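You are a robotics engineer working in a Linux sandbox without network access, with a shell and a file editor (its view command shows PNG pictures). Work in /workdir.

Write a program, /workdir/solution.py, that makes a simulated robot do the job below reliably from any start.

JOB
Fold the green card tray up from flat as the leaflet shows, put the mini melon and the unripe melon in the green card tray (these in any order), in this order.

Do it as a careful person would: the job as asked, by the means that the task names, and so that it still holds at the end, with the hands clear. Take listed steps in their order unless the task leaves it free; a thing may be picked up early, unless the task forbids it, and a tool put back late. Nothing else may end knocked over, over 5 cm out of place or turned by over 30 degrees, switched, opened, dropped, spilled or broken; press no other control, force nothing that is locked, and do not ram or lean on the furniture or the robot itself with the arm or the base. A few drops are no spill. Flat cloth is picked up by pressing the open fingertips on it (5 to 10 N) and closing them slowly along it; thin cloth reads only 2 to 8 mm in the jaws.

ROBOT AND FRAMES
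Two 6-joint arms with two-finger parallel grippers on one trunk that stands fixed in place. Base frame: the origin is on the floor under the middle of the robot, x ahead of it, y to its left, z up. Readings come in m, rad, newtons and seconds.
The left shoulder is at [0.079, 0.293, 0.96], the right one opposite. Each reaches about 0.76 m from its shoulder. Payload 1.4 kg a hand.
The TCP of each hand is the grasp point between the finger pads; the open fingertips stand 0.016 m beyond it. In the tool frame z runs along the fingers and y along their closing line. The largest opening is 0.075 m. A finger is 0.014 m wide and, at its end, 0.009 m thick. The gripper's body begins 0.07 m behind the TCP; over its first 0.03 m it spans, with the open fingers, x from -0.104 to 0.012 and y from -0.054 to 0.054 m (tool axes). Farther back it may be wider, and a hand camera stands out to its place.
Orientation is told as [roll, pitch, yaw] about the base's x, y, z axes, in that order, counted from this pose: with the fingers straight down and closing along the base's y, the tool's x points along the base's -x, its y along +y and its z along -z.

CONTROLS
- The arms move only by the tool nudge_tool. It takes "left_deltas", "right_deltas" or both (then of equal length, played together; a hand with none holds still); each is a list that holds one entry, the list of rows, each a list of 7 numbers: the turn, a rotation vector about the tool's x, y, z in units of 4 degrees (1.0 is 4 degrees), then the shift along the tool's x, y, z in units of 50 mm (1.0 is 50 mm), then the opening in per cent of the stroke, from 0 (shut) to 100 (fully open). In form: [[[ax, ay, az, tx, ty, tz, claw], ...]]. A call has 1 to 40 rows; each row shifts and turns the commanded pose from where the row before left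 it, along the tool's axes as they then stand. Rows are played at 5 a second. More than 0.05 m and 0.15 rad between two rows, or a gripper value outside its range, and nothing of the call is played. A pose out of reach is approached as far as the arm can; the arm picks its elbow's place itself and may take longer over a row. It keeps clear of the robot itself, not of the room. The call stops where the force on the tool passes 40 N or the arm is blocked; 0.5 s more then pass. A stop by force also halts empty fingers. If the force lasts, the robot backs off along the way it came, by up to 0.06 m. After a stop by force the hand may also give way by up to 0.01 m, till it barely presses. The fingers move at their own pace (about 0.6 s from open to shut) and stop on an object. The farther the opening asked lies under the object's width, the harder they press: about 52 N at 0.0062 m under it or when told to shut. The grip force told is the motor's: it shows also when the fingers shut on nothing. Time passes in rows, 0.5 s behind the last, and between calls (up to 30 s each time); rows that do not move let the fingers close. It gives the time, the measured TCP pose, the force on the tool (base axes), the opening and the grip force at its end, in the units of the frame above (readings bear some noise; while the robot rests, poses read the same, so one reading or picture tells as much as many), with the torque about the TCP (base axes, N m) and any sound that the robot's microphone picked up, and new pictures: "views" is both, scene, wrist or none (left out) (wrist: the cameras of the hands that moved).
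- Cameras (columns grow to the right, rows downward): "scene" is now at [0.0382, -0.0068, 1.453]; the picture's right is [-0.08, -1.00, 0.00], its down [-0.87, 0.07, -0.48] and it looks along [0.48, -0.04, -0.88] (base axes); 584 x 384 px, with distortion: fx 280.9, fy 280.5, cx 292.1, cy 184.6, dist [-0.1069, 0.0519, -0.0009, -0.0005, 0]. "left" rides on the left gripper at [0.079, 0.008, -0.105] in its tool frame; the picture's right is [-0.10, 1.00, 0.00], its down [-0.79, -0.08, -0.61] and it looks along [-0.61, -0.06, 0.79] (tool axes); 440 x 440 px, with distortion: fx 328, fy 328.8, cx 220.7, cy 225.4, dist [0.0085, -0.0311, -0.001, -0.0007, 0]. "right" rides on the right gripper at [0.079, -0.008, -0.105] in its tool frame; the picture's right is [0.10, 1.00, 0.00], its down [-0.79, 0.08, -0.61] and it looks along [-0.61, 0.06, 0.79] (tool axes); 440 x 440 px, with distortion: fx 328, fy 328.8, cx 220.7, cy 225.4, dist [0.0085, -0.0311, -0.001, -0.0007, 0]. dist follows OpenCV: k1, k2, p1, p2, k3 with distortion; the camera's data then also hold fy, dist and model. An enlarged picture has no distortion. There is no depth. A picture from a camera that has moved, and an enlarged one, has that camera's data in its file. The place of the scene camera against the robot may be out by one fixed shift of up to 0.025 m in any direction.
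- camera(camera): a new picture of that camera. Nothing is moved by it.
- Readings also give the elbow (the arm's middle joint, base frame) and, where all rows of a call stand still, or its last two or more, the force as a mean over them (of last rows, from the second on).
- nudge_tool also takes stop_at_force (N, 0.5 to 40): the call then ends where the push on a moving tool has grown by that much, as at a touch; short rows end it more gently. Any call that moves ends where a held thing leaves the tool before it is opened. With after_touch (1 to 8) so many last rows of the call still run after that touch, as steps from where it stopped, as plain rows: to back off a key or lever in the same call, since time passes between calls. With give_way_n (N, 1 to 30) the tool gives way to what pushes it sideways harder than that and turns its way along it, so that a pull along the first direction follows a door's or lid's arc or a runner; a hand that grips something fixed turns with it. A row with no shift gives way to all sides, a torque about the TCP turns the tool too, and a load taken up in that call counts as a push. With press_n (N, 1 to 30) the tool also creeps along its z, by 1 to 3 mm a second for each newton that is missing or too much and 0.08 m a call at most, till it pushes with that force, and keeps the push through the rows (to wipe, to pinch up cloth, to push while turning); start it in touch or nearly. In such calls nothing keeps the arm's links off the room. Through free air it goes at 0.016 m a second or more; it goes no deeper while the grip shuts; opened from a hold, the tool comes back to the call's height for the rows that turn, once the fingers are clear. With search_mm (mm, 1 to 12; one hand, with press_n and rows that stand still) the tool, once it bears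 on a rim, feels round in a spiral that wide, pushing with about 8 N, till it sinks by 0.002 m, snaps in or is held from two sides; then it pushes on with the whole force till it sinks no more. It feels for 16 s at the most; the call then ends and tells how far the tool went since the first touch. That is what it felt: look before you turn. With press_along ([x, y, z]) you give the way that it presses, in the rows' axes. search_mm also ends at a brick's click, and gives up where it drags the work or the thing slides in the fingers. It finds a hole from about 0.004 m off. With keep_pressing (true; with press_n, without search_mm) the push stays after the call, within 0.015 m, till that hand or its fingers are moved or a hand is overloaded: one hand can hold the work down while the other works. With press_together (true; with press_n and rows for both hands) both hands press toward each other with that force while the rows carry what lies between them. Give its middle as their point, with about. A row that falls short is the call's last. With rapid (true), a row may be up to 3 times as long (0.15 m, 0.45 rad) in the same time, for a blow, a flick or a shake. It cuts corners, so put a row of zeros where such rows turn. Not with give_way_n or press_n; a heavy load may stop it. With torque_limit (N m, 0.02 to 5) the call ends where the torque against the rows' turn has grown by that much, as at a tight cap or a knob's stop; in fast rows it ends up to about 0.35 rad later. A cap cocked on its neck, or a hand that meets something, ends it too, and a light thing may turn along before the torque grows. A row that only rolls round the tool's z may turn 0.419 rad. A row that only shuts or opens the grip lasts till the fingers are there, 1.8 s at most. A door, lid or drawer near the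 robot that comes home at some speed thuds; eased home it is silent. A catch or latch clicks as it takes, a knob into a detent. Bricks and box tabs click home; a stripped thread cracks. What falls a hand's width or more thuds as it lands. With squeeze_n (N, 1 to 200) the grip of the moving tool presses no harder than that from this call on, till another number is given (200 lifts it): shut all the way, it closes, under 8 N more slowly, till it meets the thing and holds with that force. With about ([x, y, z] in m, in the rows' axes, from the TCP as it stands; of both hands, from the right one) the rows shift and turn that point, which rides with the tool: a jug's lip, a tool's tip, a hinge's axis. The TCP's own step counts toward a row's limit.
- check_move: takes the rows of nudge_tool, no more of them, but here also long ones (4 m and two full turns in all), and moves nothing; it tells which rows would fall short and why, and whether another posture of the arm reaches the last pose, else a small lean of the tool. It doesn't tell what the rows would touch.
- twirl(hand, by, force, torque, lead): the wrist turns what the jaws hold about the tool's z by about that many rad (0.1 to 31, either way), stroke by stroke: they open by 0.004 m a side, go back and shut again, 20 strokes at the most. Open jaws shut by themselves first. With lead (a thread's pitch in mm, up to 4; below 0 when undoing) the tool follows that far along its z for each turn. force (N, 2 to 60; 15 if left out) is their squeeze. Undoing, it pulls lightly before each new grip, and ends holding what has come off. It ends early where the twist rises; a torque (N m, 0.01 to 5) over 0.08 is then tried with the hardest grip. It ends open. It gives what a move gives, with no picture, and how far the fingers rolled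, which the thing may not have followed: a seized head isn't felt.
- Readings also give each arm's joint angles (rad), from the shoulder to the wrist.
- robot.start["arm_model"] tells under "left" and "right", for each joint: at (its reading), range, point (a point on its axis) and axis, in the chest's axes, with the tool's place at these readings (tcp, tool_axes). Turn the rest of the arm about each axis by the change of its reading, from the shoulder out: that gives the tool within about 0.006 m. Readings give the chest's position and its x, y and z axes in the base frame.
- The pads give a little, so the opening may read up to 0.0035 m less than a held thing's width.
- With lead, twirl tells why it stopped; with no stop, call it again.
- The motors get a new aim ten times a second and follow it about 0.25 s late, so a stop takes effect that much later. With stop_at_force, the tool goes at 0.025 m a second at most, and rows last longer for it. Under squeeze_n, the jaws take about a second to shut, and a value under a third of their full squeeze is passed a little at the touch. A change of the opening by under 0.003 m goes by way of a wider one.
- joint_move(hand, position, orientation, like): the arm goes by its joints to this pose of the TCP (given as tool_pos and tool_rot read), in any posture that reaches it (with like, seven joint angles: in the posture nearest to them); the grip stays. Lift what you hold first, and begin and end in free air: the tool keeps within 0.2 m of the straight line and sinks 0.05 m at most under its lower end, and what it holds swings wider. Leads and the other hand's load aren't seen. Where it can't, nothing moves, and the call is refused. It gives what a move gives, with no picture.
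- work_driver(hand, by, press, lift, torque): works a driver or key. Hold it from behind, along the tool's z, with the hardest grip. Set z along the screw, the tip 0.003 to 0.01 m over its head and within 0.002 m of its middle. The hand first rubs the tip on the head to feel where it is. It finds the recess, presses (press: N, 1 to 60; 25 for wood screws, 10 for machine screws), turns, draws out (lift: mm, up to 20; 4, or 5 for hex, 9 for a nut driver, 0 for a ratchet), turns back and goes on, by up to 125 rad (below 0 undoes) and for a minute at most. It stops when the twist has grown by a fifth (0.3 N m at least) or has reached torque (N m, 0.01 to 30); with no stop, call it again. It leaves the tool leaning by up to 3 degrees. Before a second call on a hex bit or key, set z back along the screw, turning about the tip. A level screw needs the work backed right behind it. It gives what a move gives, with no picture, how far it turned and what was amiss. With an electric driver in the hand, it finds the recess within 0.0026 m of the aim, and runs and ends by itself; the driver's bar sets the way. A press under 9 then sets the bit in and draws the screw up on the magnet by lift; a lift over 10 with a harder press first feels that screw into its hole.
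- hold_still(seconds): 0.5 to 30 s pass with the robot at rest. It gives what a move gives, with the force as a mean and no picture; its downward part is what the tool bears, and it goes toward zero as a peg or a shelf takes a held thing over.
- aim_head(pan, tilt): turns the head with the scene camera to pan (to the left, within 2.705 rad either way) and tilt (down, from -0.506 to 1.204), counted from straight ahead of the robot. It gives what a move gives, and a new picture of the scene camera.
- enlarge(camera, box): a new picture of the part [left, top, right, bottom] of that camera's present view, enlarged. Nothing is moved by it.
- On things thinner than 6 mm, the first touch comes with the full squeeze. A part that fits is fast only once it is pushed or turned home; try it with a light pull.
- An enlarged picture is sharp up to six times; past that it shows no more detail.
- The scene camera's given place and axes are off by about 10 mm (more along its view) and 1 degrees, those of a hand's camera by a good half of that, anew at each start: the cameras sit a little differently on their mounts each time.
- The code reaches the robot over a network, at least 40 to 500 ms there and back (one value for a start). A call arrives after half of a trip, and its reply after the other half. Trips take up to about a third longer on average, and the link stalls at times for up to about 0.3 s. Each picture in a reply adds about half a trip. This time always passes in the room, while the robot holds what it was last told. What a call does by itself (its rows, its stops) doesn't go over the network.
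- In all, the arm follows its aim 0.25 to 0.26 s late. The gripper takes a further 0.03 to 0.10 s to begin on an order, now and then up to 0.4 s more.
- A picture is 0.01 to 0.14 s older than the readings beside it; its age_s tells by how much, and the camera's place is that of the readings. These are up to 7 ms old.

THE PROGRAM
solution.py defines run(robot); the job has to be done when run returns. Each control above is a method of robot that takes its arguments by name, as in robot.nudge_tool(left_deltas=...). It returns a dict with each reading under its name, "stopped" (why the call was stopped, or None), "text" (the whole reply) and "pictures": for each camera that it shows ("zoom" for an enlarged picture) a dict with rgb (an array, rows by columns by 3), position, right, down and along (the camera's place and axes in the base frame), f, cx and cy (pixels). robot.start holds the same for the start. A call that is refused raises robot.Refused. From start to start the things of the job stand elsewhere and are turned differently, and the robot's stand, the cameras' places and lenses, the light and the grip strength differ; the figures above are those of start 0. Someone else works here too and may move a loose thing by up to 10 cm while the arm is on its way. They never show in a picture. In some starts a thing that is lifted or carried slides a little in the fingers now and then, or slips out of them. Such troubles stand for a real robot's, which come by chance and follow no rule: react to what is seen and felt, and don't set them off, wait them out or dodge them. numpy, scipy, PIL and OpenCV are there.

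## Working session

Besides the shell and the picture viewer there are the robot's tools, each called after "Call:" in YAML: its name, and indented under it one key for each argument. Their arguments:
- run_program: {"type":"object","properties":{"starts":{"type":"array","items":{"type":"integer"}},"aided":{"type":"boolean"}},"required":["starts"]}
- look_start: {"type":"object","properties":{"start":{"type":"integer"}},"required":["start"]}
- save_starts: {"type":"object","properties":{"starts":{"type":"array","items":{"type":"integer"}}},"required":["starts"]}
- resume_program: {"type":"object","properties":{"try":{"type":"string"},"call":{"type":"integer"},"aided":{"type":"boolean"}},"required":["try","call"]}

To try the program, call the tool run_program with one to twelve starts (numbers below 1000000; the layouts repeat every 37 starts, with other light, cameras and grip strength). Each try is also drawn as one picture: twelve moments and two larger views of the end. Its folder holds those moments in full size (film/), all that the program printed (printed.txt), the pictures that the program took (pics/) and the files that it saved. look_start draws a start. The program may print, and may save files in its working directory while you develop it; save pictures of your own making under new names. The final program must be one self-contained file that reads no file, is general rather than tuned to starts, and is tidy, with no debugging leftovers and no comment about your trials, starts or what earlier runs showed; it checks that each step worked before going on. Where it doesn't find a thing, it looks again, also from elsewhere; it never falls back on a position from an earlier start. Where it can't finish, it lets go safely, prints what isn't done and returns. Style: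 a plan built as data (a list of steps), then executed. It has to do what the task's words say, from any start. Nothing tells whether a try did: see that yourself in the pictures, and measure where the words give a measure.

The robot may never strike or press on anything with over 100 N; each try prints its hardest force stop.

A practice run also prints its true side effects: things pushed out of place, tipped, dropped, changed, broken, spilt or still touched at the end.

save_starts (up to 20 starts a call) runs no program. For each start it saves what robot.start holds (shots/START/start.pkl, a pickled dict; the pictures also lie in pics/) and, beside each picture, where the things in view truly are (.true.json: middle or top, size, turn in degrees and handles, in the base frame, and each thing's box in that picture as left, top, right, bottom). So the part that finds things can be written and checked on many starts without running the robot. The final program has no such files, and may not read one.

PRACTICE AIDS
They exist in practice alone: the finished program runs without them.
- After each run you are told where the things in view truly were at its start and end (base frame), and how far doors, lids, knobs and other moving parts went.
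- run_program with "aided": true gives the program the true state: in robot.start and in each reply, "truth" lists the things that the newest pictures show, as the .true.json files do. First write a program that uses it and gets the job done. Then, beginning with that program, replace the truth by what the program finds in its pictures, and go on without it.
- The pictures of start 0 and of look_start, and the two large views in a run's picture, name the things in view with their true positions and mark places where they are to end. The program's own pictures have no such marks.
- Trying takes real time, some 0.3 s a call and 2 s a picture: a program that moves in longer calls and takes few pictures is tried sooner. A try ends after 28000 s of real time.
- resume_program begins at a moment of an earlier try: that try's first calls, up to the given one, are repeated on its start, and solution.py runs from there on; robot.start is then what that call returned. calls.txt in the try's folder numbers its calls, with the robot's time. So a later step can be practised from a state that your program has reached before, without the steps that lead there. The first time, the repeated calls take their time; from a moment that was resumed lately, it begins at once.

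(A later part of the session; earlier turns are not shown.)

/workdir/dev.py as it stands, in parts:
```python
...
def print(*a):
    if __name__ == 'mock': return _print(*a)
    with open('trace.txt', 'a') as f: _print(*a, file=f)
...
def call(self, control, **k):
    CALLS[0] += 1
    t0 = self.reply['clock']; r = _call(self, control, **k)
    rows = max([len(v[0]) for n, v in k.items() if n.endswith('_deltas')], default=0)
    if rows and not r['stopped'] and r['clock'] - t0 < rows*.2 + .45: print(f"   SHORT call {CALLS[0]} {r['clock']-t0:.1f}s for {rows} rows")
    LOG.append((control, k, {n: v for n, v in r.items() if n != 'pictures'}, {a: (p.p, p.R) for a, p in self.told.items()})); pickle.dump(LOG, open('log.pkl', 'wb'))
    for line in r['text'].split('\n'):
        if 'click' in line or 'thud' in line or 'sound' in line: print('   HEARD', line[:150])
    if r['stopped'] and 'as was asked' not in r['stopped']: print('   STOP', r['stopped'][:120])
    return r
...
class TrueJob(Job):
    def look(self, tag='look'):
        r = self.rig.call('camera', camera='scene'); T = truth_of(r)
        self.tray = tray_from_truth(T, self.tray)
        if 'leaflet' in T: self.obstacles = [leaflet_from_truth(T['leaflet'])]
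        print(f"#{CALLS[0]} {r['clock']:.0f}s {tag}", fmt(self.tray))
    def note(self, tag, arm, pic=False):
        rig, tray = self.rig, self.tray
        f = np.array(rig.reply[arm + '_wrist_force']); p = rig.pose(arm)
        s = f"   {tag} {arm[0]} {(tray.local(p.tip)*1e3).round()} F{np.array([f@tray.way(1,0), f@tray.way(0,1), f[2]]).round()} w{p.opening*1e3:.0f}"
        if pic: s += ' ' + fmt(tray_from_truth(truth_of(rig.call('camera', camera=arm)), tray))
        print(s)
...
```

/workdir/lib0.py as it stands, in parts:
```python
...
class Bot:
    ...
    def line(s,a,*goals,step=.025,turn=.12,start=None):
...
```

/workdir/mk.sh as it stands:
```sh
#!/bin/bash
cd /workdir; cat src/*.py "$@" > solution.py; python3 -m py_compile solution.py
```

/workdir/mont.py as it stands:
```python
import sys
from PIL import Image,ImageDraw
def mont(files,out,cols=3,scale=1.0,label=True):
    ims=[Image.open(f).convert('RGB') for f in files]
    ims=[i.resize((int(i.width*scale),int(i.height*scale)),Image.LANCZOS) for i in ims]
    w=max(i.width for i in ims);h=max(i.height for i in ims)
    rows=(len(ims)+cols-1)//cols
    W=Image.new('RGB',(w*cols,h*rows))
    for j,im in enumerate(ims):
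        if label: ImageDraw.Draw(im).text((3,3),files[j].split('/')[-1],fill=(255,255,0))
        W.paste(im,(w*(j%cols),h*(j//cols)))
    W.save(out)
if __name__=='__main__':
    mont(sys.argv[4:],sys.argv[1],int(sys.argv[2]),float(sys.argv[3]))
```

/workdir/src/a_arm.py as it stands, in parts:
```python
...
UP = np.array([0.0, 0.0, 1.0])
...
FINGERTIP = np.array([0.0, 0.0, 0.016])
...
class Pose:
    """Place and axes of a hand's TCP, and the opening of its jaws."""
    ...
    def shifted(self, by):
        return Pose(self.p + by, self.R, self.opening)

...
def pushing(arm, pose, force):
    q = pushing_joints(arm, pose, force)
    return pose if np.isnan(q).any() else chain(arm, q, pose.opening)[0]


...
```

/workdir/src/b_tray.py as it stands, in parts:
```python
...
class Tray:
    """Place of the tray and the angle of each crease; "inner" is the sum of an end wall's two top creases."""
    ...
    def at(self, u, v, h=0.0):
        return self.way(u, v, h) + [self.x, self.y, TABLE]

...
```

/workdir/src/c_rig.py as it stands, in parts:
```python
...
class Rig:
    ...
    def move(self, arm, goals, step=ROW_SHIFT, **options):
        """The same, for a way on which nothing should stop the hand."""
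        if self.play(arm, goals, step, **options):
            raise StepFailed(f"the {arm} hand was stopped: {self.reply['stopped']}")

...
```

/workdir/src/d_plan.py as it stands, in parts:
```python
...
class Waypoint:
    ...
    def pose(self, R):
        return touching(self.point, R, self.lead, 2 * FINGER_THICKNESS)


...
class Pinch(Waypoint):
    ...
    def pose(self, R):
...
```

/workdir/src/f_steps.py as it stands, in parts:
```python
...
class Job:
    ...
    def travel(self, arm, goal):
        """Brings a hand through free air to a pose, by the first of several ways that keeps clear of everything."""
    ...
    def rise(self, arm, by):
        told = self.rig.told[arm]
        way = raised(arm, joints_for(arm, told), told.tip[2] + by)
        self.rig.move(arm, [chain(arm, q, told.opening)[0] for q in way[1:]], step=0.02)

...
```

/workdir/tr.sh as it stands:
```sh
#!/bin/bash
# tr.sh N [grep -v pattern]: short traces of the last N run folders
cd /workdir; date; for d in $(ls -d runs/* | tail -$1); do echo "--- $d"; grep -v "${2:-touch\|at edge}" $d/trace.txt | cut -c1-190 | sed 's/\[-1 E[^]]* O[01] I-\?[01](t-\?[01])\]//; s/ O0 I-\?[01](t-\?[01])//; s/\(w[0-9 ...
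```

Call:
resume_program:
  try: "044_start58"
  call: 130
  aided: true

```text
start 58: the program ran to its end; ended at 320 s after 20 calls; force stops 0; side effects: melon tray is still touched; picture: runs/046_start58/film.png
truly, at the start (base frame, m): green card tray middle [0.41, 0.066, 0.741], turned -60.0 degrees; mini melon middle [0.679, -0.071, 0.772], turned -18.0 degrees; green card tray inside top [0.413, 0.068, 0.743], turned -60.0 degrees; unripe melon middle [0.712, 0.023, 0.772], turned 162.0 degrees; green card tray left front ear middle [0.248, 0.146, 0.741], turned to 0.0 degrees (shut 90.0, open 0.0); green card tray left outer wall middle [0.331, 0.2, 0.741], turned to 0.0 degrees (shut 90.0, open 0.0); green card tray left wall top middle [0.314, 0.23, 0.741], turned to 0.0 degrees (shut 90.0, open 0.0); green card tray left inner wall middle [0.297, 0.259, 0.741], turned to 0.0 degrees (shut 90.0, open 0.0); green card tray front wall middle [0.323, 0.015, 0.741], turned to 0.0 degrees (shut 90.0, open 0.0); green card tray left back ear middle [0.419, 0.246, 0.741], turned to 0.0 degrees (shut 90.0, open 0.0); green card tray back wall middle [0.497, 0.116, 0.741], turned to 0.0 degrees (shut 90.0, open 0.0); leaflet middle [0.526, 0.331, 0.873], turned -36.0 degrees; green card tray right front ear middle [0.4, -0.115, 0.741], turned to 0.0 degrees (shut 90.0, open 0.0); green card tray right outer wall middle [0.488, -0.068, 0.741], turned to 0.0 degrees (shut 90.0, open 0.0); green card tray right back ear middle [0.571, -0.015, 0.741], turned to 0.0 degrees (shut 90.0, open 0.0); green card tray right wall top middle [0.505, -0.098, 0.741], turned to 0.0 degrees (shut 90.0, open 0.0)
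truly, at the end (base frame, m): green card tray middle [0.408, -0.004, 0.741], turned -80.0 degrees; mini melon middle [0.679, -0.071, 0.772], turned -18.0 degrees; green card tray inside top [0.412, -0.004, 0.743], turned -80.0 degrees; unripe melon middle [0.712, 0.023, 0.772], turned 162.0 degrees; green card tray right wall top middle [0.428, -0.123, 0.806], turned to 69.3 degrees (shut 90.0, open 0.0); green card tray left outer wall middle [0.382, 0.148, 0.742], turned to 0.3 degrees (shut 90.0, open 0.0); green card tray right inner wall middle [0.428, -0.119, 0.776], turned to 109.5 degrees (shut 90.0, open 0.0); green card tray right outer wall middle [0.429, -0.126, 0.773], turned to 89.9 degrees (shut 90.0, open 0.0); green card tray left front ear middle [0.305, 0.13, 0.771], turned to -14.1 degrees (shut 90.0, open 0.0); green card tray left back ear middle [0.461, 0.157, 0.771], turned to -12.8 degrees (shut 90.0, open 0.0); green card tray left wall top middle [0.376, 0.183, 0.742], turned to -0.0 degrees (shut 90.0, open 0.0); green card tray right front ear middle [0.389, -0.13, 0.774], turned to 89.6 degrees (shut 90.0, open 0.0); green card tray front wall middle [0.338, -0.017, 0.773], turned to 86.1 degrees (shut 90.0, open 0.0); green card tray back wall middle [0.479, 0.008, 0.773], turned to 83.9 degrees (shut 90.0, open 0.0); green card tray left inner wall middle [0.37, 0.216, 0.742], turned to -0.0 degrees (shut 90.0, open 0.0); leaflet middle [0.526, 0.331, 0.873], turned -36.0 degrees
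truly, parts that move: green card tray left front ear turns from 90 (shut) to 0 (open) degrees: 0 at the start, -14.1 to 0 on the way, -14.1 at the end; green card tray left outer wall turns from 90 (shut) to 0 (open) degrees: 0 at the start, 0 to 0.4 on the way, 0.3 at the end; green card tray left wall top turns from 90 (shut) to 0 (open) degrees: 0 at the start, 0 to 0 on the way, -0 at the end; green card tray left inner wall turns from 90 (shut) to 0 (open) degrees: 0 at the start, 0 to 0 on the way, -0 at the end; green card tray front wall turns from 90 (shut) to 0 (open) degrees: 0 at the start, 0 to 86.7 on the way, 86.1 at the end; green card tray left back ear turns from 90 (shut) to 0 (open) degrees: 0 at the start, -12.9 to 0 on the way, -12.8 at the end; green card tray back wall turns from 90 (shut) to 0 (open) degrees: 0 at the start, 0 to 86 on the way, 83.9 at the end; green card tray right front ear turns from 90 (shut) to 0 (open) degrees: 0 at the start, 0 to 89.6 on the way, 89.6 at the end
```

```bash
cd /workdir && ./tr.sh 1
```

```text
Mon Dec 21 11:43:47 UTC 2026
--- runs/046_start58
#1 293s look (0.405,0.002,-79) W87,86  [+1 E86,85 O36 I36(t35)]
   posture r at [198 0 84] z(0.00,0.00) x-90
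   pushed r [116 -2 37] F[-0 1 11] w15 W86,86  [+1 E90,90 O89 I164(t90)]
   lower r [111 -1 24] F[-1 -0 2] w27 W86,86  [+1 E90,90 O89 I157(t93)]
   pinched r [121 -1 26] F[-4 4 1] w8 W86,86  [+1 E90,90 O90 I180(t70)]
   pulled r [123 -1 29] F[-2 1 -8] w8 W86,86  [+1 E90,90 O90 I180(t70)]
   lower r [117 2 14] F[ 2 -4 6] w28 W86,84  [+1 E90,90 O90 I178(t70)]
   pinched r [123 3 14] F[-4 0 5] w8 W86,84  [+1 E90,90 O90 I180(t69)]
   pulled r [124 3 16] F[-3 4 -7] w8 W86,84  [+1 E90,90 O90 I180(t70)]
taken
#20 319s look (0.408,-0.004,-80) W86,84  [+1 E90,85 O90 I179(t69)]
```

```bash
cd /workdir && python3 - <<'E'
import pickle, numpy as np
L=pickle.load(open('runs/046_start58/log.pkl','rb'))
print(L[8][2].keys())
for i,(c,k,r,t) in enumerate(L):
    print(i+1,c,repr(r['text'][:300]), {n:v for n,v in r.items() if 'sound' in n or 'heard' in n})
E
ls runs/046_start58/pics; cat runs/046_start58/printed.txt
```

```text
dict_keys(['stopped', 'text', 'clock', 'left_tool_pos', 'left_tool_rot', 'left_wrist_force', 'left_still pressing with', 'left_ft_torque', 'left_gripper_width', 'left_finger_force', 'left_joint angles', 'left_elbow', 'right_tool_pos', 'right_tool_rot', 'right_wrist_force', 'right_ft_torque', 'right_gripper_width', 'right_finger_force', 'right_joint angles', 'right_elbow', 'chest position', 'chest axes', 'head pan, tilt', 'taken', 'truth', 'arm_model', 'left_mean force', 'right_mean force', "left joints allow a turn about the tool's z of", "right joints allow a turn about the tool's z of"])
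1 camera 'taken' {}
2 nudge_tool 'clock: 294.9\nleft_tool_pos: [0.3852, 0.0837, 0.763]\nleft_tool_rot: [-0.253, 0.155, 1.251]\nleft_wrist_force: [-3.8, 4.2, 18.4]\nleft_mean force: [-2.98, 4.75, 19.4]\nleft_still pressing with: 18\nleft_ft_torque: [0.17, 0.09, 0.0]\nleft_gripper_width: 0.0\nleft_finger_force: 45.8\nleft_joint angles: [0.422,' {}
3 joint_move 'clock: 295.8\nleft_tool_pos: [0.3851, 0.0836, 0.7628]\nleft_tool_rot: [-0.253, 0.155, 1.251]\nleft_wrist_force: [-2.3, 3.9, 19.7]\nleft_still pressing with: 18\nleft_ft_torque: [0.25, 0.1, -0.01]\nleft_gripper_width: 0.0\nleft_finger_force: 46.1\nleft_joint angles: [0.424, 0.559, 0.0, 2.15, 0.161, 1.447, 1.' {}
4 nudge_tool 'clock: 298.7\nleft_tool_pos: [0.3851, 0.0836, 0.7628]\nleft_tool_rot: [-0.255, 0.155, 1.251]\nleft_wrist_force: [-2.5, 5.1, 19.8]\nleft_still pressing with: 18\nleft_ft_torque: [0.26, 0.09, 0.01]\nleft_gripper_width: 0.0\nleft_finger_force: 46.3\nleft_joint angles: [0.424, 0.559, 0.0, 2.152, 0.161, 1.449, 1' {}
5 nudge_tool 'clock: 306.6\nleft_tool_pos: [0.3855, 0.0833, 0.7629]\nleft_tool_rot: [-0.257, 0.154, 1.25]\nleft_wrist_force: [-2.9, 4.6, 19.8]\nleft_still pressing with: 18\nleft_ft_torque: [0.17, 0.01, 0.03]\nleft_gripper_width: 0.0\nleft_finger_force: 45.8\nleft_joint angles: [0.424, 0.559, 0.0, 2.15, 0.159, 1.449, 1.7' {}
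6 camera 'taken' {}
7 nudge_tool 'clock: 308.5\nleft_tool_pos: [0.3854, 0.0832, 0.7628]\nleft_tool_rot: [-0.257, 0.154, 1.25]\nleft_wrist_force: [-4.1, 5.0, 19.7]\nleft_mean force: [-3.64, 4.95, 20.13]\nleft_still pressing with: 18\nleft_ft_torque: [0.23, 0.08, 0.04]\nleft_gripper_width: 0.0\nleft_finger_force: 45.7\nleft_joint angles: [0.42' {}
8 camera 'taken' {}
9 nudge_tool 'clock: 310.2\nleft_tool_pos: [0.3884, 0.0809, 0.7627]\nleft_tool_rot: [-0.272, 0.159, 1.248]\nleft_wrist_force: [-4.3, 3.4, 19.5]\nleft_mean force: [-3.31, 2.91, 18.38]\nleft_still pressing with: 18\nleft_ft_torque: [0.25, 0.01, 0.07]\nleft_gripper_width: 0.0\nleft_finger_force: 46.1\nleft_joint angles: [0.4' {}
10 camera 'taken' {}
11 nudge_tool 'clock: 311.5\nleft_tool_pos: [0.389, 0.08, 0.7627]\nleft_tool_rot: [-0.276, 0.164, 1.246]\nleft_wrist_force: [-3.1, 2.2, 19.3]\nleft_mean force: [-3.28, 2.5, 18.43]\nleft_still pressing with: 18\nleft_ft_torque: [0.27, 0.05, 0.03]\nleft_gripper_width: 0.0\nleft_finger_force: 45.8\nleft_joint angles: [0.426, ' {}
12 camera 'taken' {}
13 nudge_tool 'clock: 314.0\nleft_tool_pos: [0.3893, 0.0798, 0.7625]\nleft_tool_rot: [-0.277, 0.164, 1.246]\nleft_wrist_force: [-2.6, 2.0, 19.0]\nleft_mean force: [-2.66, 2.2, 18.62]\nleft_still pressing with: 18\nleft_ft_torque: [0.29, 0.03, -0.01]\nleft_gripper_width: 0.0\nleft_finger_force: 46.0\nleft_joint angles: [0.4' {}
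14 camera 'taken' {}
15 nudge_tool 'clock: 315.8\nleft_tool_pos: [0.3898, 0.0801, 0.7625]\nleft_tool_rot: [-0.279, 0.166, 1.246]\nleft_wrist_force: [-4.1, 3.1, 19.2]\nleft_mean force: [-4.09, 2.83, 19.73]\nleft_still pressing with: 18\nleft_ft_torque: [0.3, 0.02, 0.04]\nleft_gripper_width: 0.0\nleft_finger_force: 46.0\nleft_joint angles: [0.42' {}
16 camera 'taken' {}
17 nudge_tool 'clock: 317.1\nleft_tool_pos: [0.3898, 0.0799, 0.7626]\nleft_tool_rot: [-0.279, 0.166, 1.246]\nleft_wrist_force: [-4.3, 3.1, 19.1]\nleft_mean force: [-4.03, 2.45, 19.93]\nleft_still pressing with: 18\nleft_ft_torque: [0.31, 0.02, 0.03]\nleft_gripper_width: 0.0\nleft_finger_force: 46.0\nleft_joint angles: [0.4' {}
18 camera 'taken' {}
19 nudge_tool 'clock: 319.4\nleft_tool_pos: [0.3899, 0.0798, 0.7626]\nleft_tool_rot: [-0.279, 0.166, 1.246]\nleft_wrist_force: [-3.7, 2.5, 19.6]\nleft_still pressing with: 18\nleft_ft_torque: [0.28, -0.01, 0.07]\nleft_gripper_width: 0.0\nleft_finger_force: 46.0\nleft_joint angles: [0.424, 0.567, 0.0, 2.152, 0.126, 1.44, 1' {}
20 camera 'taken' {}
163_scene.json
163_scene.png
164_scene.json
164_scene.png
169_right.json
169_right.png
172_right.json
172_right.png
174_right.json
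174_right.png
176_right.json
176_right.png
178_right.json
178_right.png
180_right.json
180_right.png
182_right.json
182_right.png
184_scene.json
184_scene.png
```

```bash
cd /workdir && python3 - <<'E'
import pickle, numpy as np
L=pickle.load(open('runs/046_start58/log.pkl','rb'))
print(L[8][2]['text'])
for i,(c,k,r,t) in enumerate(L):
    print(i+1,[l for l in r['text'].split('\n') if not l.startswith(('left_','right_','clock','chest','head'))])
E
python3 mont.py v/a.png 3 1.0 runs/046_start58/pics/172_right.png runs/046_start58/pics/174_right.png runs/046_start58/pics/182_right.png
```

```text
clock: 310.2
left_tool_pos: [0.3884, 0.0809, 0.7627]
left_tool_rot: [-0.272, 0.159, 1.248]
left_wrist_force: [-4.3, 3.4, 19.5]
left_mean force: [-3.31, 2.91, 18.38]
left_still pressing with: 18
left_ft_torque: [0.25, 0.01, 0.07]
left_gripper_width: 0.0
left_finger_force: 46.1
left_joint angles: [0.426, 0.564, 0.0, 2.152, 0.138, 1.445, 1.714]
left_elbow: [0.2061, 0.23, 1.1864]
right_tool_pos: [0.427, -0.1171, 0.7818]
right_tool_rot: [-0.021, 0.004, 0.184]
right_wrist_force: [3.7, 4.5, 1.0]
right_mean force: [4.58, 5.06, 1.54]
right_ft_torque: [-1.03, 0.27, -0.05]
right_gripper_width: 0.0083
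right_finger_force: 59.9
right_joint angles: [0.443, 0.888, 0.0, 1.349, 0.913, 1.59, 0.26]
right_elbow: [0.2622, -0.203, 1.1243]
right joints allow a turn about the tool's z of: [1.745, -2.269]
chest position: [-0.0002, 0.0001, 0.9601]
chest axes: [[1.0, 0.0, 0.0003], [0.0, 1.0, -0.0001], [-0.0003, 0.0001, 1.0]]
head pan, tilt: [0.012, 1.026]
1 ['taken']
2 ["left joints allow a turn about the tool's z of: [3.84, -0.175]"]
3 []
4 ["right joints allow a turn about the tool's z of: [2.094, -2.094]"]
5 ["right joints allow a turn about the tool's z of: [1.745, -2.269]"]
6 ['taken']
7 ["right joints allow a turn about the tool's z of: [1.745, -2.443]"]
8 ['taken']
9 ["right joints allow a turn about the tool's z of: [1.745, -2.269]"]
10 ['taken']
11 ["right joints allow a turn about the tool's z of: [1.745, -2.269]"]
12 ['taken']
13 ["right joints allow a turn about the tool's z of: [1.745, -2.269]"]
14 ['taken']
15 ["right joints allow a turn about the tool's z of: [1.745, -2.269]"]
16 ['taken']
17 ["right joints allow a turn about the tool's z of: [1.745, -2.269]"]
18 ['taken']
19 ["right joints allow a turn about the tool's z of: [1.745, -2.269]"]
20 ['taken']
```

View /workdir/v/a.png

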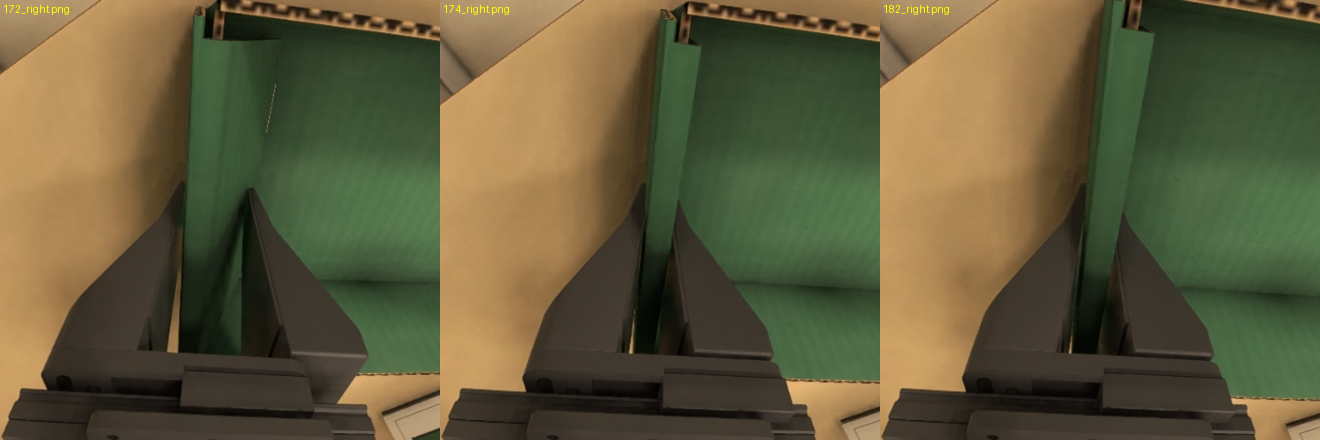

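```bash
cd /workdir && cat > e8.py <<'E'
def run(robot):
    j = TrueJob(robot); j.holder = 'left'
    j.tray = Tray(.404,.001,np.radians(-79)); j.look(); rig = j.rig; T = j.tray
    try:
        arm = 'right'; R = rig.pose(arm).R
        p = Pose(T.at(0.119, 0, 0.068) - R @ FINGERTIP, R, 0.0)
        j.travel(arm, p.shifted(UP * 0.02))
        for f in (0, 6, 12, 18, 25):
            rig.move(arm, [pushing(arm, p, -UP * f)] * 2, step=0.006)
            j.note(f'press {f}', arm, True)
        j.rise(arm, 0.05); j.look()
    except StepFailed as e: print('FAILED', e)
E
sed -i "s/if 'click' in line or 'thud' in line or 'sound' in line: print('   HEARD', line\[:150\])/if line and not line.startswith(('left', 'right', 'clock', 'chest', 'head pan', 'taken', 'stopped')): print('   HEARD', line[:150])/" dev.py; ./mk.sh dev.py e8.py
```

```text
(no output)
```

Call:
resume_program:
  try: "046_start58"
  call: 150
  aided: true

```text
start 58: the program ran to its end; ended at 330 s after 15 calls; force stops 0; side effects: melon tray is still touched; picture: runs/047_start58/film.png
truly, at the start (base frame, m): green card tray middle [0.41, 0.066, 0.741], turned -60.0 degrees; mini melon middle [0.679, -0.071, 0.772], turned -18.0 degrees; green card tray inside top [0.413, 0.068, 0.743], turned -60.0 degrees; unripe melon middle [0.712, 0.023, 0.772], turned 162.0 degrees; green card tray left front ear middle [0.248, 0.146, 0.741], turned to 0.0 degrees (shut 90.0, open 0.0); green card tray left outer wall middle [0.331, 0.2, 0.741], turned to 0.0 degrees (shut 90.0, open 0.0); green card tray left wall top middle [0.314, 0.23, 0.741], turned to 0.0 degrees (shut 90.0, open 0.0); green card tray left inner wall middle [0.297, 0.259, 0.741], turned to 0.0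 degrees (shut 90.0, open 0.0); green card tray front wall middle [0.323, 0.015, 0.741], turned to 0.0 degrees (shut 90.0, open 0.0); green card tray left back ear middle [0.419, 0.246, 0.741], turned to 0.0 degrees (shut 90.0, open 0.0); green card tray back wall middle [0.497, 0.116, 0.741], turned to 0.0 degrees (shut 90.0, open 0.0); leaflet middle [0.526, 0.331, 0.873], turned -36.0 degrees; green card tray right front ear middle [0.4, -0.115, 0.741], turned to 0.0 degrees (shut 90.0, open 0.0); green card tray right outer wall middle [0.488, -0.068, 0.741], turned to 0.0 degrees (shut 90.0, open 0.0); green card tray right back ear middle [0.571, -0.015, 0.741], turned to 0.0 degrees (shut 90.0, open 0.0); green card tray right wall top middle [0.505, -0.098, 0.741], turned to 0.0 degrees (shut 90.0, open 0.0)
truly, at the end (base frame, m): green card tray middle [0.408, -0.004, 0.741], turned -80.0 degrees; mini melon middle [0.679, -0.071, 0.772], turned -18.0 degrees; green card tray inside top [0.412, -0.004, 0.743], turned -80.0 degrees; unripe melon middle [0.712, 0.023, 0.772], turned 162.0 degrees; green card tray right wall top middle [0.428, -0.123, 0.805], turned to 86.9 degrees (shut 90.0, open 0.0); green card tray left outer wall middle [0.382, 0.149, 0.742], turned to 0.2 degrees (shut 90.0, open 0.0); green card tray right inner wall middle [0.427, -0.119, 0.774], turned to 92.4 degrees (shut 90.0, open 0.0); green card tray right outer wall middle [0.428, -0.126, 0.773], turned to 89.5 degrees (shut 90.0, open 0.0); green card tray right front ear middle [0.388, -0.129, 0.774], turned to 89.6 degrees (shut 90.0, open 0.0); green card tray left front ear middle [0.305, 0.131, 0.771], turned to -14.1 degrees (shut 90.0, open 0.0); green card tray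 left back ear middle [0.46, 0.157, 0.771], turned to -12.8 degrees (shut 90.0, open 0.0); green card tray left wall top middle [0.376, 0.183, 0.742], turned to -0.0 degrees (shut 90.0, open 0.0); green card tray front wall middle [0.337, -0.016, 0.773], turned to 86.1 degrees (shut 90.0, open 0.0); green card tray back wall middle [0.479, 0.008, 0.773], turned to 84.7 degrees (shut 90.0, open 0.0); green card tray left inner wall middle [0.37, 0.217, 0.742], turned to -0.0 degrees (shut 90.0, open 0.0); leaflet middle [0.526, 0.331, 0.873], turned -36.0 degrees
truly, parts that move: green card tray left front ear turns from 90 (shut) to 0 (open) degrees: 0 at the start, -14.1 to 0 on the way, -14.1 at the end; green card tray left outer wall turns from 90 (shut) to 0 (open) degrees: 0 at the start, 0 to 0.3 on the way, 0.2 at the end; green card tray left wall top turns from 90 (shut) to 0 (open) degrees: 0 at the start, 0 to 0 on the way, -0 at the end; green card tray left inner wall turns from 90 (shut) to 0 (open) degrees: 0 at the start, 0 to 0 on the way, -0 at the end; green card tray front wall turns from 90 (shut) to 0 (open) degrees: 0 at the start, 0 to 86.7 on the way, 86.1 at the end; green card tray left back ear turns from 90 (shut) to 0 (open) degrees: 0 at the start, -12.9 to 0 on the way, -12.8 at the end; green card tray back wall turns from 90 (shut) to 0 (open) degrees: 0 at the start, 0 to 86 on the way, 84.7 at the end; green card tray right front ear turns from 90 (shut) to 0 (open) degrees: 0 at the start, 0 to 89.6 on the way, 89.6 at the end
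```

```bash
cd /workdir && ./tr.sh 1; tail -3 runs/046_start58/calls.txt
```

```text
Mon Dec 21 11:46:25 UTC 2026
--- runs/047_start58
#1 320s look (0.407,-0.004,-80) W86,84  [+1 E90,90 O90 I179(t76)]
   press 0 r [119 -0 70] F[-0 0 1] w0 W86,84  [+1 E90,90 O90 I179(t76)]
   HEARD heard: click, click
   press 6 r [119 -0 66] F[-2 3 6] w0 W86,84  [+1 E90,90 O90 I179(t80)]
   press 12 r [119 -1 65] F[-1 4 15] w0 W86,84  [+1 E90,90 O90 I179(t80)]
   press 18 r [119 -2 62] F[-0 2 23] w0 W86,84  [+1 E90,90 O90 I179(t84)]
   press 25 r [119 -4 60] F[-0 5 29] w0 W86,85  [+1 E90,90 O90 I179(t87)]
#15 330s look (0.408,-0.004,-80) W86,85  [+1 E90,90 O90 I179(t87)]
148 317.2 s camera
149 319.4 s nudge_tool
150 319.5 s camera
```

```bash
cd /workdir
python3 - <<'E'
import pickle
L=pickle.load(open('/workdir/runs/047_start58/log.pkl','rb'))
for c,k,r,t in L:
    if 'heard' in r['text']: print([ (n,v) for n,v in r.items() if 'heard' in n or 'sound' in n])
E
cat top.py; cat tab.py | head -30; python3 - <<'E'
import json,glob,numpy as np
for n in range(37):
    T={t['name']:t for c in ('scene','left','right') for t in json.load(open(f'/workdir/shots/{n}/pics/000_{c}.true.json'))['things']}
    f=lambda k: (f"{T[k]['centre'][0]:.2f},{T[k]['centre'][1]:.2f},{T[k]['yaw']:.0f}" if k in T else '-')
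    j=json.load(open(f'/workdir/shots/{n}/pics/000_scene.json'))
    print(n,'tray',f('green card tray'),'leaf',f('leaflet'),'mini',f('mini melon'),'unripe',f('unripe melon'),'cam',np.round(j['position'],2), set(T)-{k for k in T if 'tray' in k or 'melon' in k or k=='leaflet'} or '')
E
```

```text
[('heard', 'click, click')]
import pickle, json, sys, numpy as np, cv2
def project(pic,P):
    d=P-np.array(pic['position']); z=d@np.array(pic['along']); x=d@np.array(pic['right'])/z; y=d@np.array(pic['down'])/z
    k1,k2,p1,p2,k3=pic.get('dist',[0]*5); r=x*x+y*y; s=1+k1*r+k2*r*r+k3*r**3
    u=pic['f']*(x*s+2*p1*x*y+p2*(r+2*x*x))+pic['cx']; v=pic.get('fy',pic['f'])*(y*s+p1*(r+2*y*y)+2*p2*x*y)+pic['cy']
    bad=(z<.02)|(r>2.2); return np.where(bad,-9,u),np.where(bad,-9,v)
def things(n): return {t['name'].replace('green card tray ',''):t for c in('scene','left','right') for t in json.load(open(f'shots/{n}/pics/000_{c}.true.json'))['things']}
if __name__=='__main__':
    S=0.0045; xs=np.arange(0.95,0.05,-S); ys=np.arange(0.65,-0.55,-S); X,Y=np.meshgrid(xs,ys,indexing='ij'); P=np.stack([X,Y,0*X+.74],-1)
    tiles=[]
    for n in range(37):
        st=pickle.load(open(f'shots/{n}/start.pkl','rb')); pic=st['pictures']['scene']; u,v=project(pic,P)
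        im=cv2.remap(np.ascontiguousarray(pic['rgb'][...,::-1]),u.astype('f'),v.astype('f'),cv2.INTER_LINEAR); T=things(n)
        px=lambda x,y:(int((0.65-y)/S),int((0.95-x)/S))
        for y in(-.3,.3): cv2.circle(im,px(.06,y),int(.49/S),(255,255,255),1)
        L=T.get('leaflet')
        if L:
            a=np.radians(L['yaw']); e=np.array([np.cos(a),np.sin(a)]); b=np.array([-e[1],e[0]]); c=np.array(L['centre'][:2])
            cv2.polylines(im,[np.array([px(*(c+i*.21*e+j*.0965*b)) for i,j in((-1,-1),(1,-1),(1,1),(-1,1))])],True,(255,0,255),1)
        cv2.putText(im,str(n),(3,14),0,.5,(0,255,255),1); tiles.append(im)
    tiles+=[tiles[0]*0]*3
    cv2.imwrite('v/a.png',np.vstack([np.hstack(tiles[i:i+7]) for i in range(0,35,7)]))
import json,pickle,glob,numpy as np
for i in range(37):
    T={}
    for c in ['scene','left','right']:
        for t in json.load(open(f'shots/{i}/pics/000_{c}.true.json'))['things']: T[t['name']]=t
    s=pickle.load(open(f'shots/{i}/start.pkl','rb'))
    g=lambda n:(T[n]['centre'][:2],T[n]['yaw']) if n in T else None
    p=s['pictures']['scene']
    print(i,'tray',T['green card tray']['centre'],T['green card tray']['yaw'],T['green card tray']['size'],'rest',g('melon rest'),'leaf',g('leaflet'),'cam',p['position'].round(2),p['f'],s.get('head pan, tilt'),s.get('chest position'), s['left_tool_pos'],s['right_tool_pos'])
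0 tray 0.28,0.06,-44 leaf 0.59,0.35,-35 mini 0.76,-0.12,106 unripe 0.67,-0.15,-74 cam [ 0.04 -0.01  1.45] 
1 tray 0.43,0.16,-91 leaf - mini 0.65,-0.13,127 unripe 0.57,-0.18,-53 cam [0.22 0.76 1.3 ] 
2 tray 0.43,0.12,124 leaf 0.56,0.43,-39 mini 0.68,-0.21,81 unripe 0.58,-0.19,-99 cam [ 0.09 -0.26  1.76] 
3 tray 0.42,0.21,-51 leaf - mini 0.52,-0.12,-49 unripe 0.60,-0.06,131 cam [ 0.24 -0.28  2.11] 
4 tray 0.29,0.09,-48 leaf 0.63,0.32,-44 mini 0.73,-0.12,9 unripe 0.72,-0.02,-171 cam [ 0.19 -0.32  2.05] 
5 tray 0.31,0.11,-33 leaf 0.59,0.31,-25 mini 0.73,-0.05,124 unripe 0.64,-0.10,-56 cam [ 0.12 -0.21  1.73] 
6 tray 0.48,0.21,-82 leaf - mini 0.52,-0.17,-165 unripe 0.54,-0.26,15 cam [0.32 0.31 1.78] 
7 tray 0.40,0.13,-67 leaf - mini 0.76,-0.15,23 unripe 0.72,-0.06,-157 cam [ 0.08 -0.19  2.1 ] 
8 tray 0.50,0.20,-97 leaf - mini 0.49,-0.25,-174 unripe 0.50,-0.35,6 cam [0.32 0.08 1.84] 
9 tray 0.44,0.13,-44 leaf 0.67,0.37,-52 mini 0.67,-0.24,2 unripe 0.66,-0.14,-178 cam [ 0.3  -0.34  1.81] 
10 tray 0.46,0.22,-101 leaf - mini 0.45,-0.29,-38 unripe 0.51,-0.21,142 cam [0.26 0.18 1.8 ] 
11 tray 0.39,0.09,-30 leaf 0.55,0.43,-43 mini 0.80,-0.21,111 unripe 0.71,-0.25,-69 cam [ 0.29 -0.17  1.86] 
12 tray 0.33,0.09,-38 leaf 0.54,0.37,-51 mini 0.69,-0.04,-166 unripe 0.72,-0.14,14 cam [0.03 0.03 1.46] 
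13 tray 0.30,0.15,-58 leaf 0.48,0.34,-45 mini 0.55,-0.16,-2 unripe 0.55,-0.06,178 cam [ 0.13 -0.18  1.73] 
14 tray 0.30,0.24,-56 leaf 0.54,0.37,-47 mini 0.72,-0.01,-29 unripe 0.77,0.08,151 cam [0.05 0.03 1.47] 
15 tray 0.47,0.01,-48 leaf 0.50,0.37,-32 mini 0.65,-0.27,-69 unripe 0.74,-0.23,111 cam [ 0.39 -0.24  1.83] 
16 tray 0.32,0.06,-63 leaf - mini 0.62,-0.05,117 unripe 0.53,-0.09,-63 cam [ 0.11 -0.39  2.09] 
17 tray 0.36,0.02,-58 leaf - mini 0.77,-0.20,69 unripe 0.68,-0.17,-111 cam [ 0.16 -0.2   1.69] 
18 tray 0.36,0.15,-55 leaf - mini 0.76,-0.08,-177 unripe 0.76,-0.18,3 cam [ 0.22 -0.2   2.2 ] 
19 tray 0.52,0.26,-112 leaf - mini 0.60,-0.21,38 unripe 0.54,-0.13,-142 cam [0.27 0.19 1.79] 
20 tray 0.38,0.18,-40 leaf - mini 0.70,-0.18,89 unripe 0.60,-0.18,-91 cam [ 0.22 -0.31  2.08] 
21 tray 0.41,0.07,-60 leaf 0.53,0.33,-36 mini 0.68,-0.07,-18 unripe 0.71,0.02,162 cam [ 0.13 -0.05  1.63] 
22 tray 0.34,0.06,-61 leaf 0.50,0.38,-55 mini 0.71,-0.12,166 unripe 0.68,-0.21,-14 cam [-0.4   0.13  1.46] 
23 tray 0.34,0.08,-44 leaf - mini 0.68,-0.20,66 unripe 0.59,-0.15,-114 cam [ 0.15 -0.49  2.07] 
24 tray 0.37,0.10,-47 leaf 0.54,0.31,-48 mini 0.74,-0.23,70 unripe 0.65,-0.19,-110 cam [ 0.05 -0.01  1.46] 
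25 tray 0.27,0.14,-77 leaf 0.56,0.34,-58 mini 0.68,-0.14,-8 unripe 0.69,-0.04,172 cam [0.02 0.03 1.45] 
26 tray 0.47,0.19,-79 leaf - mini 0.62,-0.25,39 unripe 0.56,-0.17,-141 cam [0.36 0.39 1.69] 
27 tray 0.36,0.17,-20 leaf - mini 0.67,-0.03,-144 unripe 0.72,-0.11,36 cam [ 0.34 -0.08  1.78] 
28 tray 0.43,0.00,-40 leaf - mini 0.75,-0.25,9 unripe 0.74,-0.15,-171 cam [ 0.26 -0.27  1.75] 
29 tray 0.41,0.12,-32 leaf - mini 0.77,-0.18,65 unripe 0.68,-0.14,-115 cam [ 0.6  -0.27  1.74] 
30 tray 0.32,0.10,-34 leaf - mini 0.68,-0.11,161 unripe 0.64,-0.20,-19 cam [ 0.35 -0.11  1.84] 
31 tray 0.35,0.09,-59 leaf 0.53,0.30,-50 mini 0.64,-0.16,161 unripe 0.61,-0.26,-19 cam [0.04 0.01 1.46] 
32 tray 0.46,0.20,-105 leaf - mini 0.46,-0.30,-28 unripe 0.51,-0.21,152 cam [ 0.26 -0.06  1.79] 
33 tray 0.29,0.15,-30 leaf 0.55,0.43,-30 mini 0.67,-0.10,-122 unripe 0.76,-0.15,58 cam [ 0.55 -0.19  1.77] 
34 tray 0.35,0.25,-13 leaf - mini 0.67,-0.01,-119 unripe 0.75,-0.06,61 cam [ 0.5  -0.23  1.75] 
35 tray 0.45,-0.00,-31 leaf - mini 0.65,-0.24,-100 unripe 0.74,-0.26,80 cam [ 0.26 -0.24  1.78] 
36 tray 0.31,0.12,-60 leaf - mini 0.63,-0.04,131 unripe 0.55,-0.10,-49 cam [ 0.17 -0.32  2.09] 
```

```bash
cd /workdir && python3 mont.py v/a.png 5 0.62 $(for n in 1 3 6 7 8 10 16 17 18 19 20 23 26 27 28 29 30 32 34 35; do echo shots/$n/pics/000_scene.png; done)
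```

```text
(no output)
```

View /workdir/v/a.png

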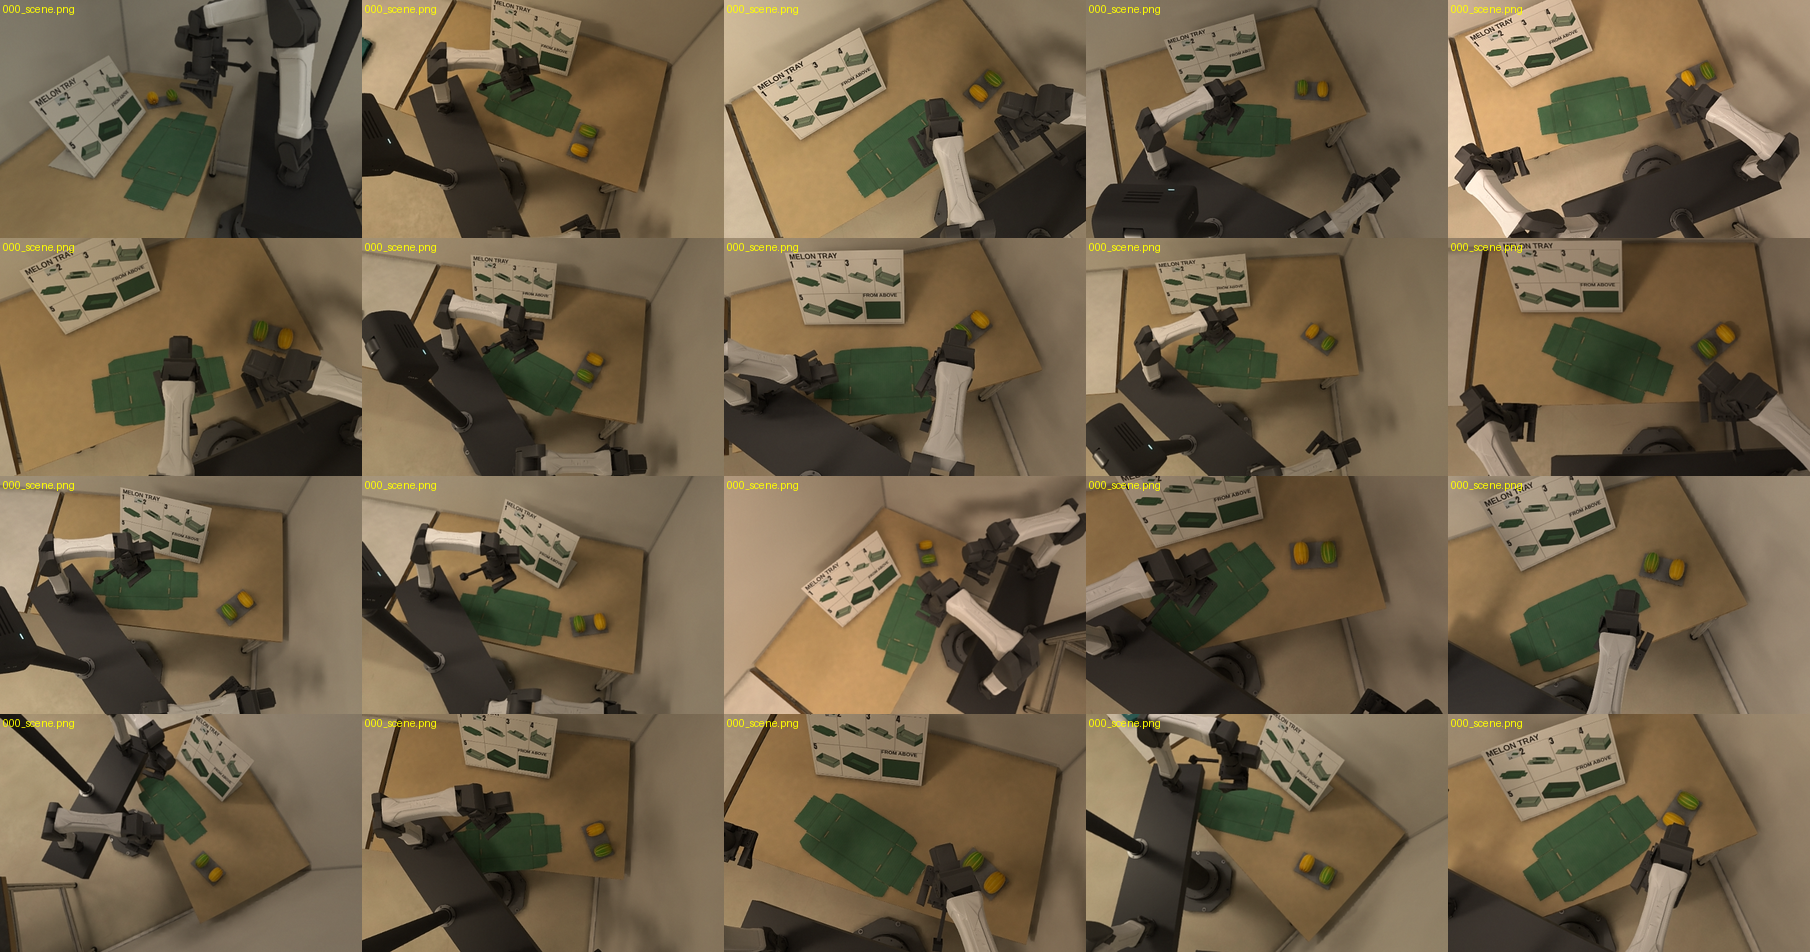

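```bash
cd /workdir && cat > col.py <<'E'
import pickle, json, numpy as np, cv2
from top import project, things
np.set_printoptions(precision=2,suppress=True,linewidth=200)
W=900; im=np.full((700,W,3),255,np.uint8)
def px(c):
    l=np.log(c+4.0); return int(450+(l[1]-l[0])*700), int(120-(l[2]-l[0])*330+150)
import sys
tiles=[]
for n in [0,1,8,19,26,27,17,33,22,12]:
    st=pickle.load(open(f'shots/{n}/start.pkl','rb'))
    row=[]
    for c in ('scene','left'):
        rgb=cv2.GaussianBlur(st['pictures'][c]['rgb'].astype('f'),(0,0),.8); l=np.log(rgb+6)
        a=l[...,1]-l[...,0]; b=l[...,2]-l[...,0]
        H,_,_=np.histogram2d(b.ravel(),a.ravel(),bins=[180,180],range=[[-1.6,.4],[-.6,.9]])
        t=cv2.applyColorMap((np.log1p(H)/np.log1p(H.max())*255).astype('u1'),cv2.COLORMAP_VIRIDIS)
        cv2.line(t,(72,0),(72,180),(255,255,255),1); cv2.line(t,(0,144),(180,144),(255,255,255),1); cv2.putText(t,f'{n}{c}',(90,14),0,.45,(255,255,255),1)
        row.append(t)
    tiles.append(np.vstack(row))
cv2.imwrite('v/a.png',np.hstack(tiles))
E
python3 col.py; python3 mont.py v/b.png 6 0.7 $(for n in 0 1 8 19 26 27 17 33 22 12 5 9; do echo shots/$n/pics/000_left.png; done)
```

```text
(no output)
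```

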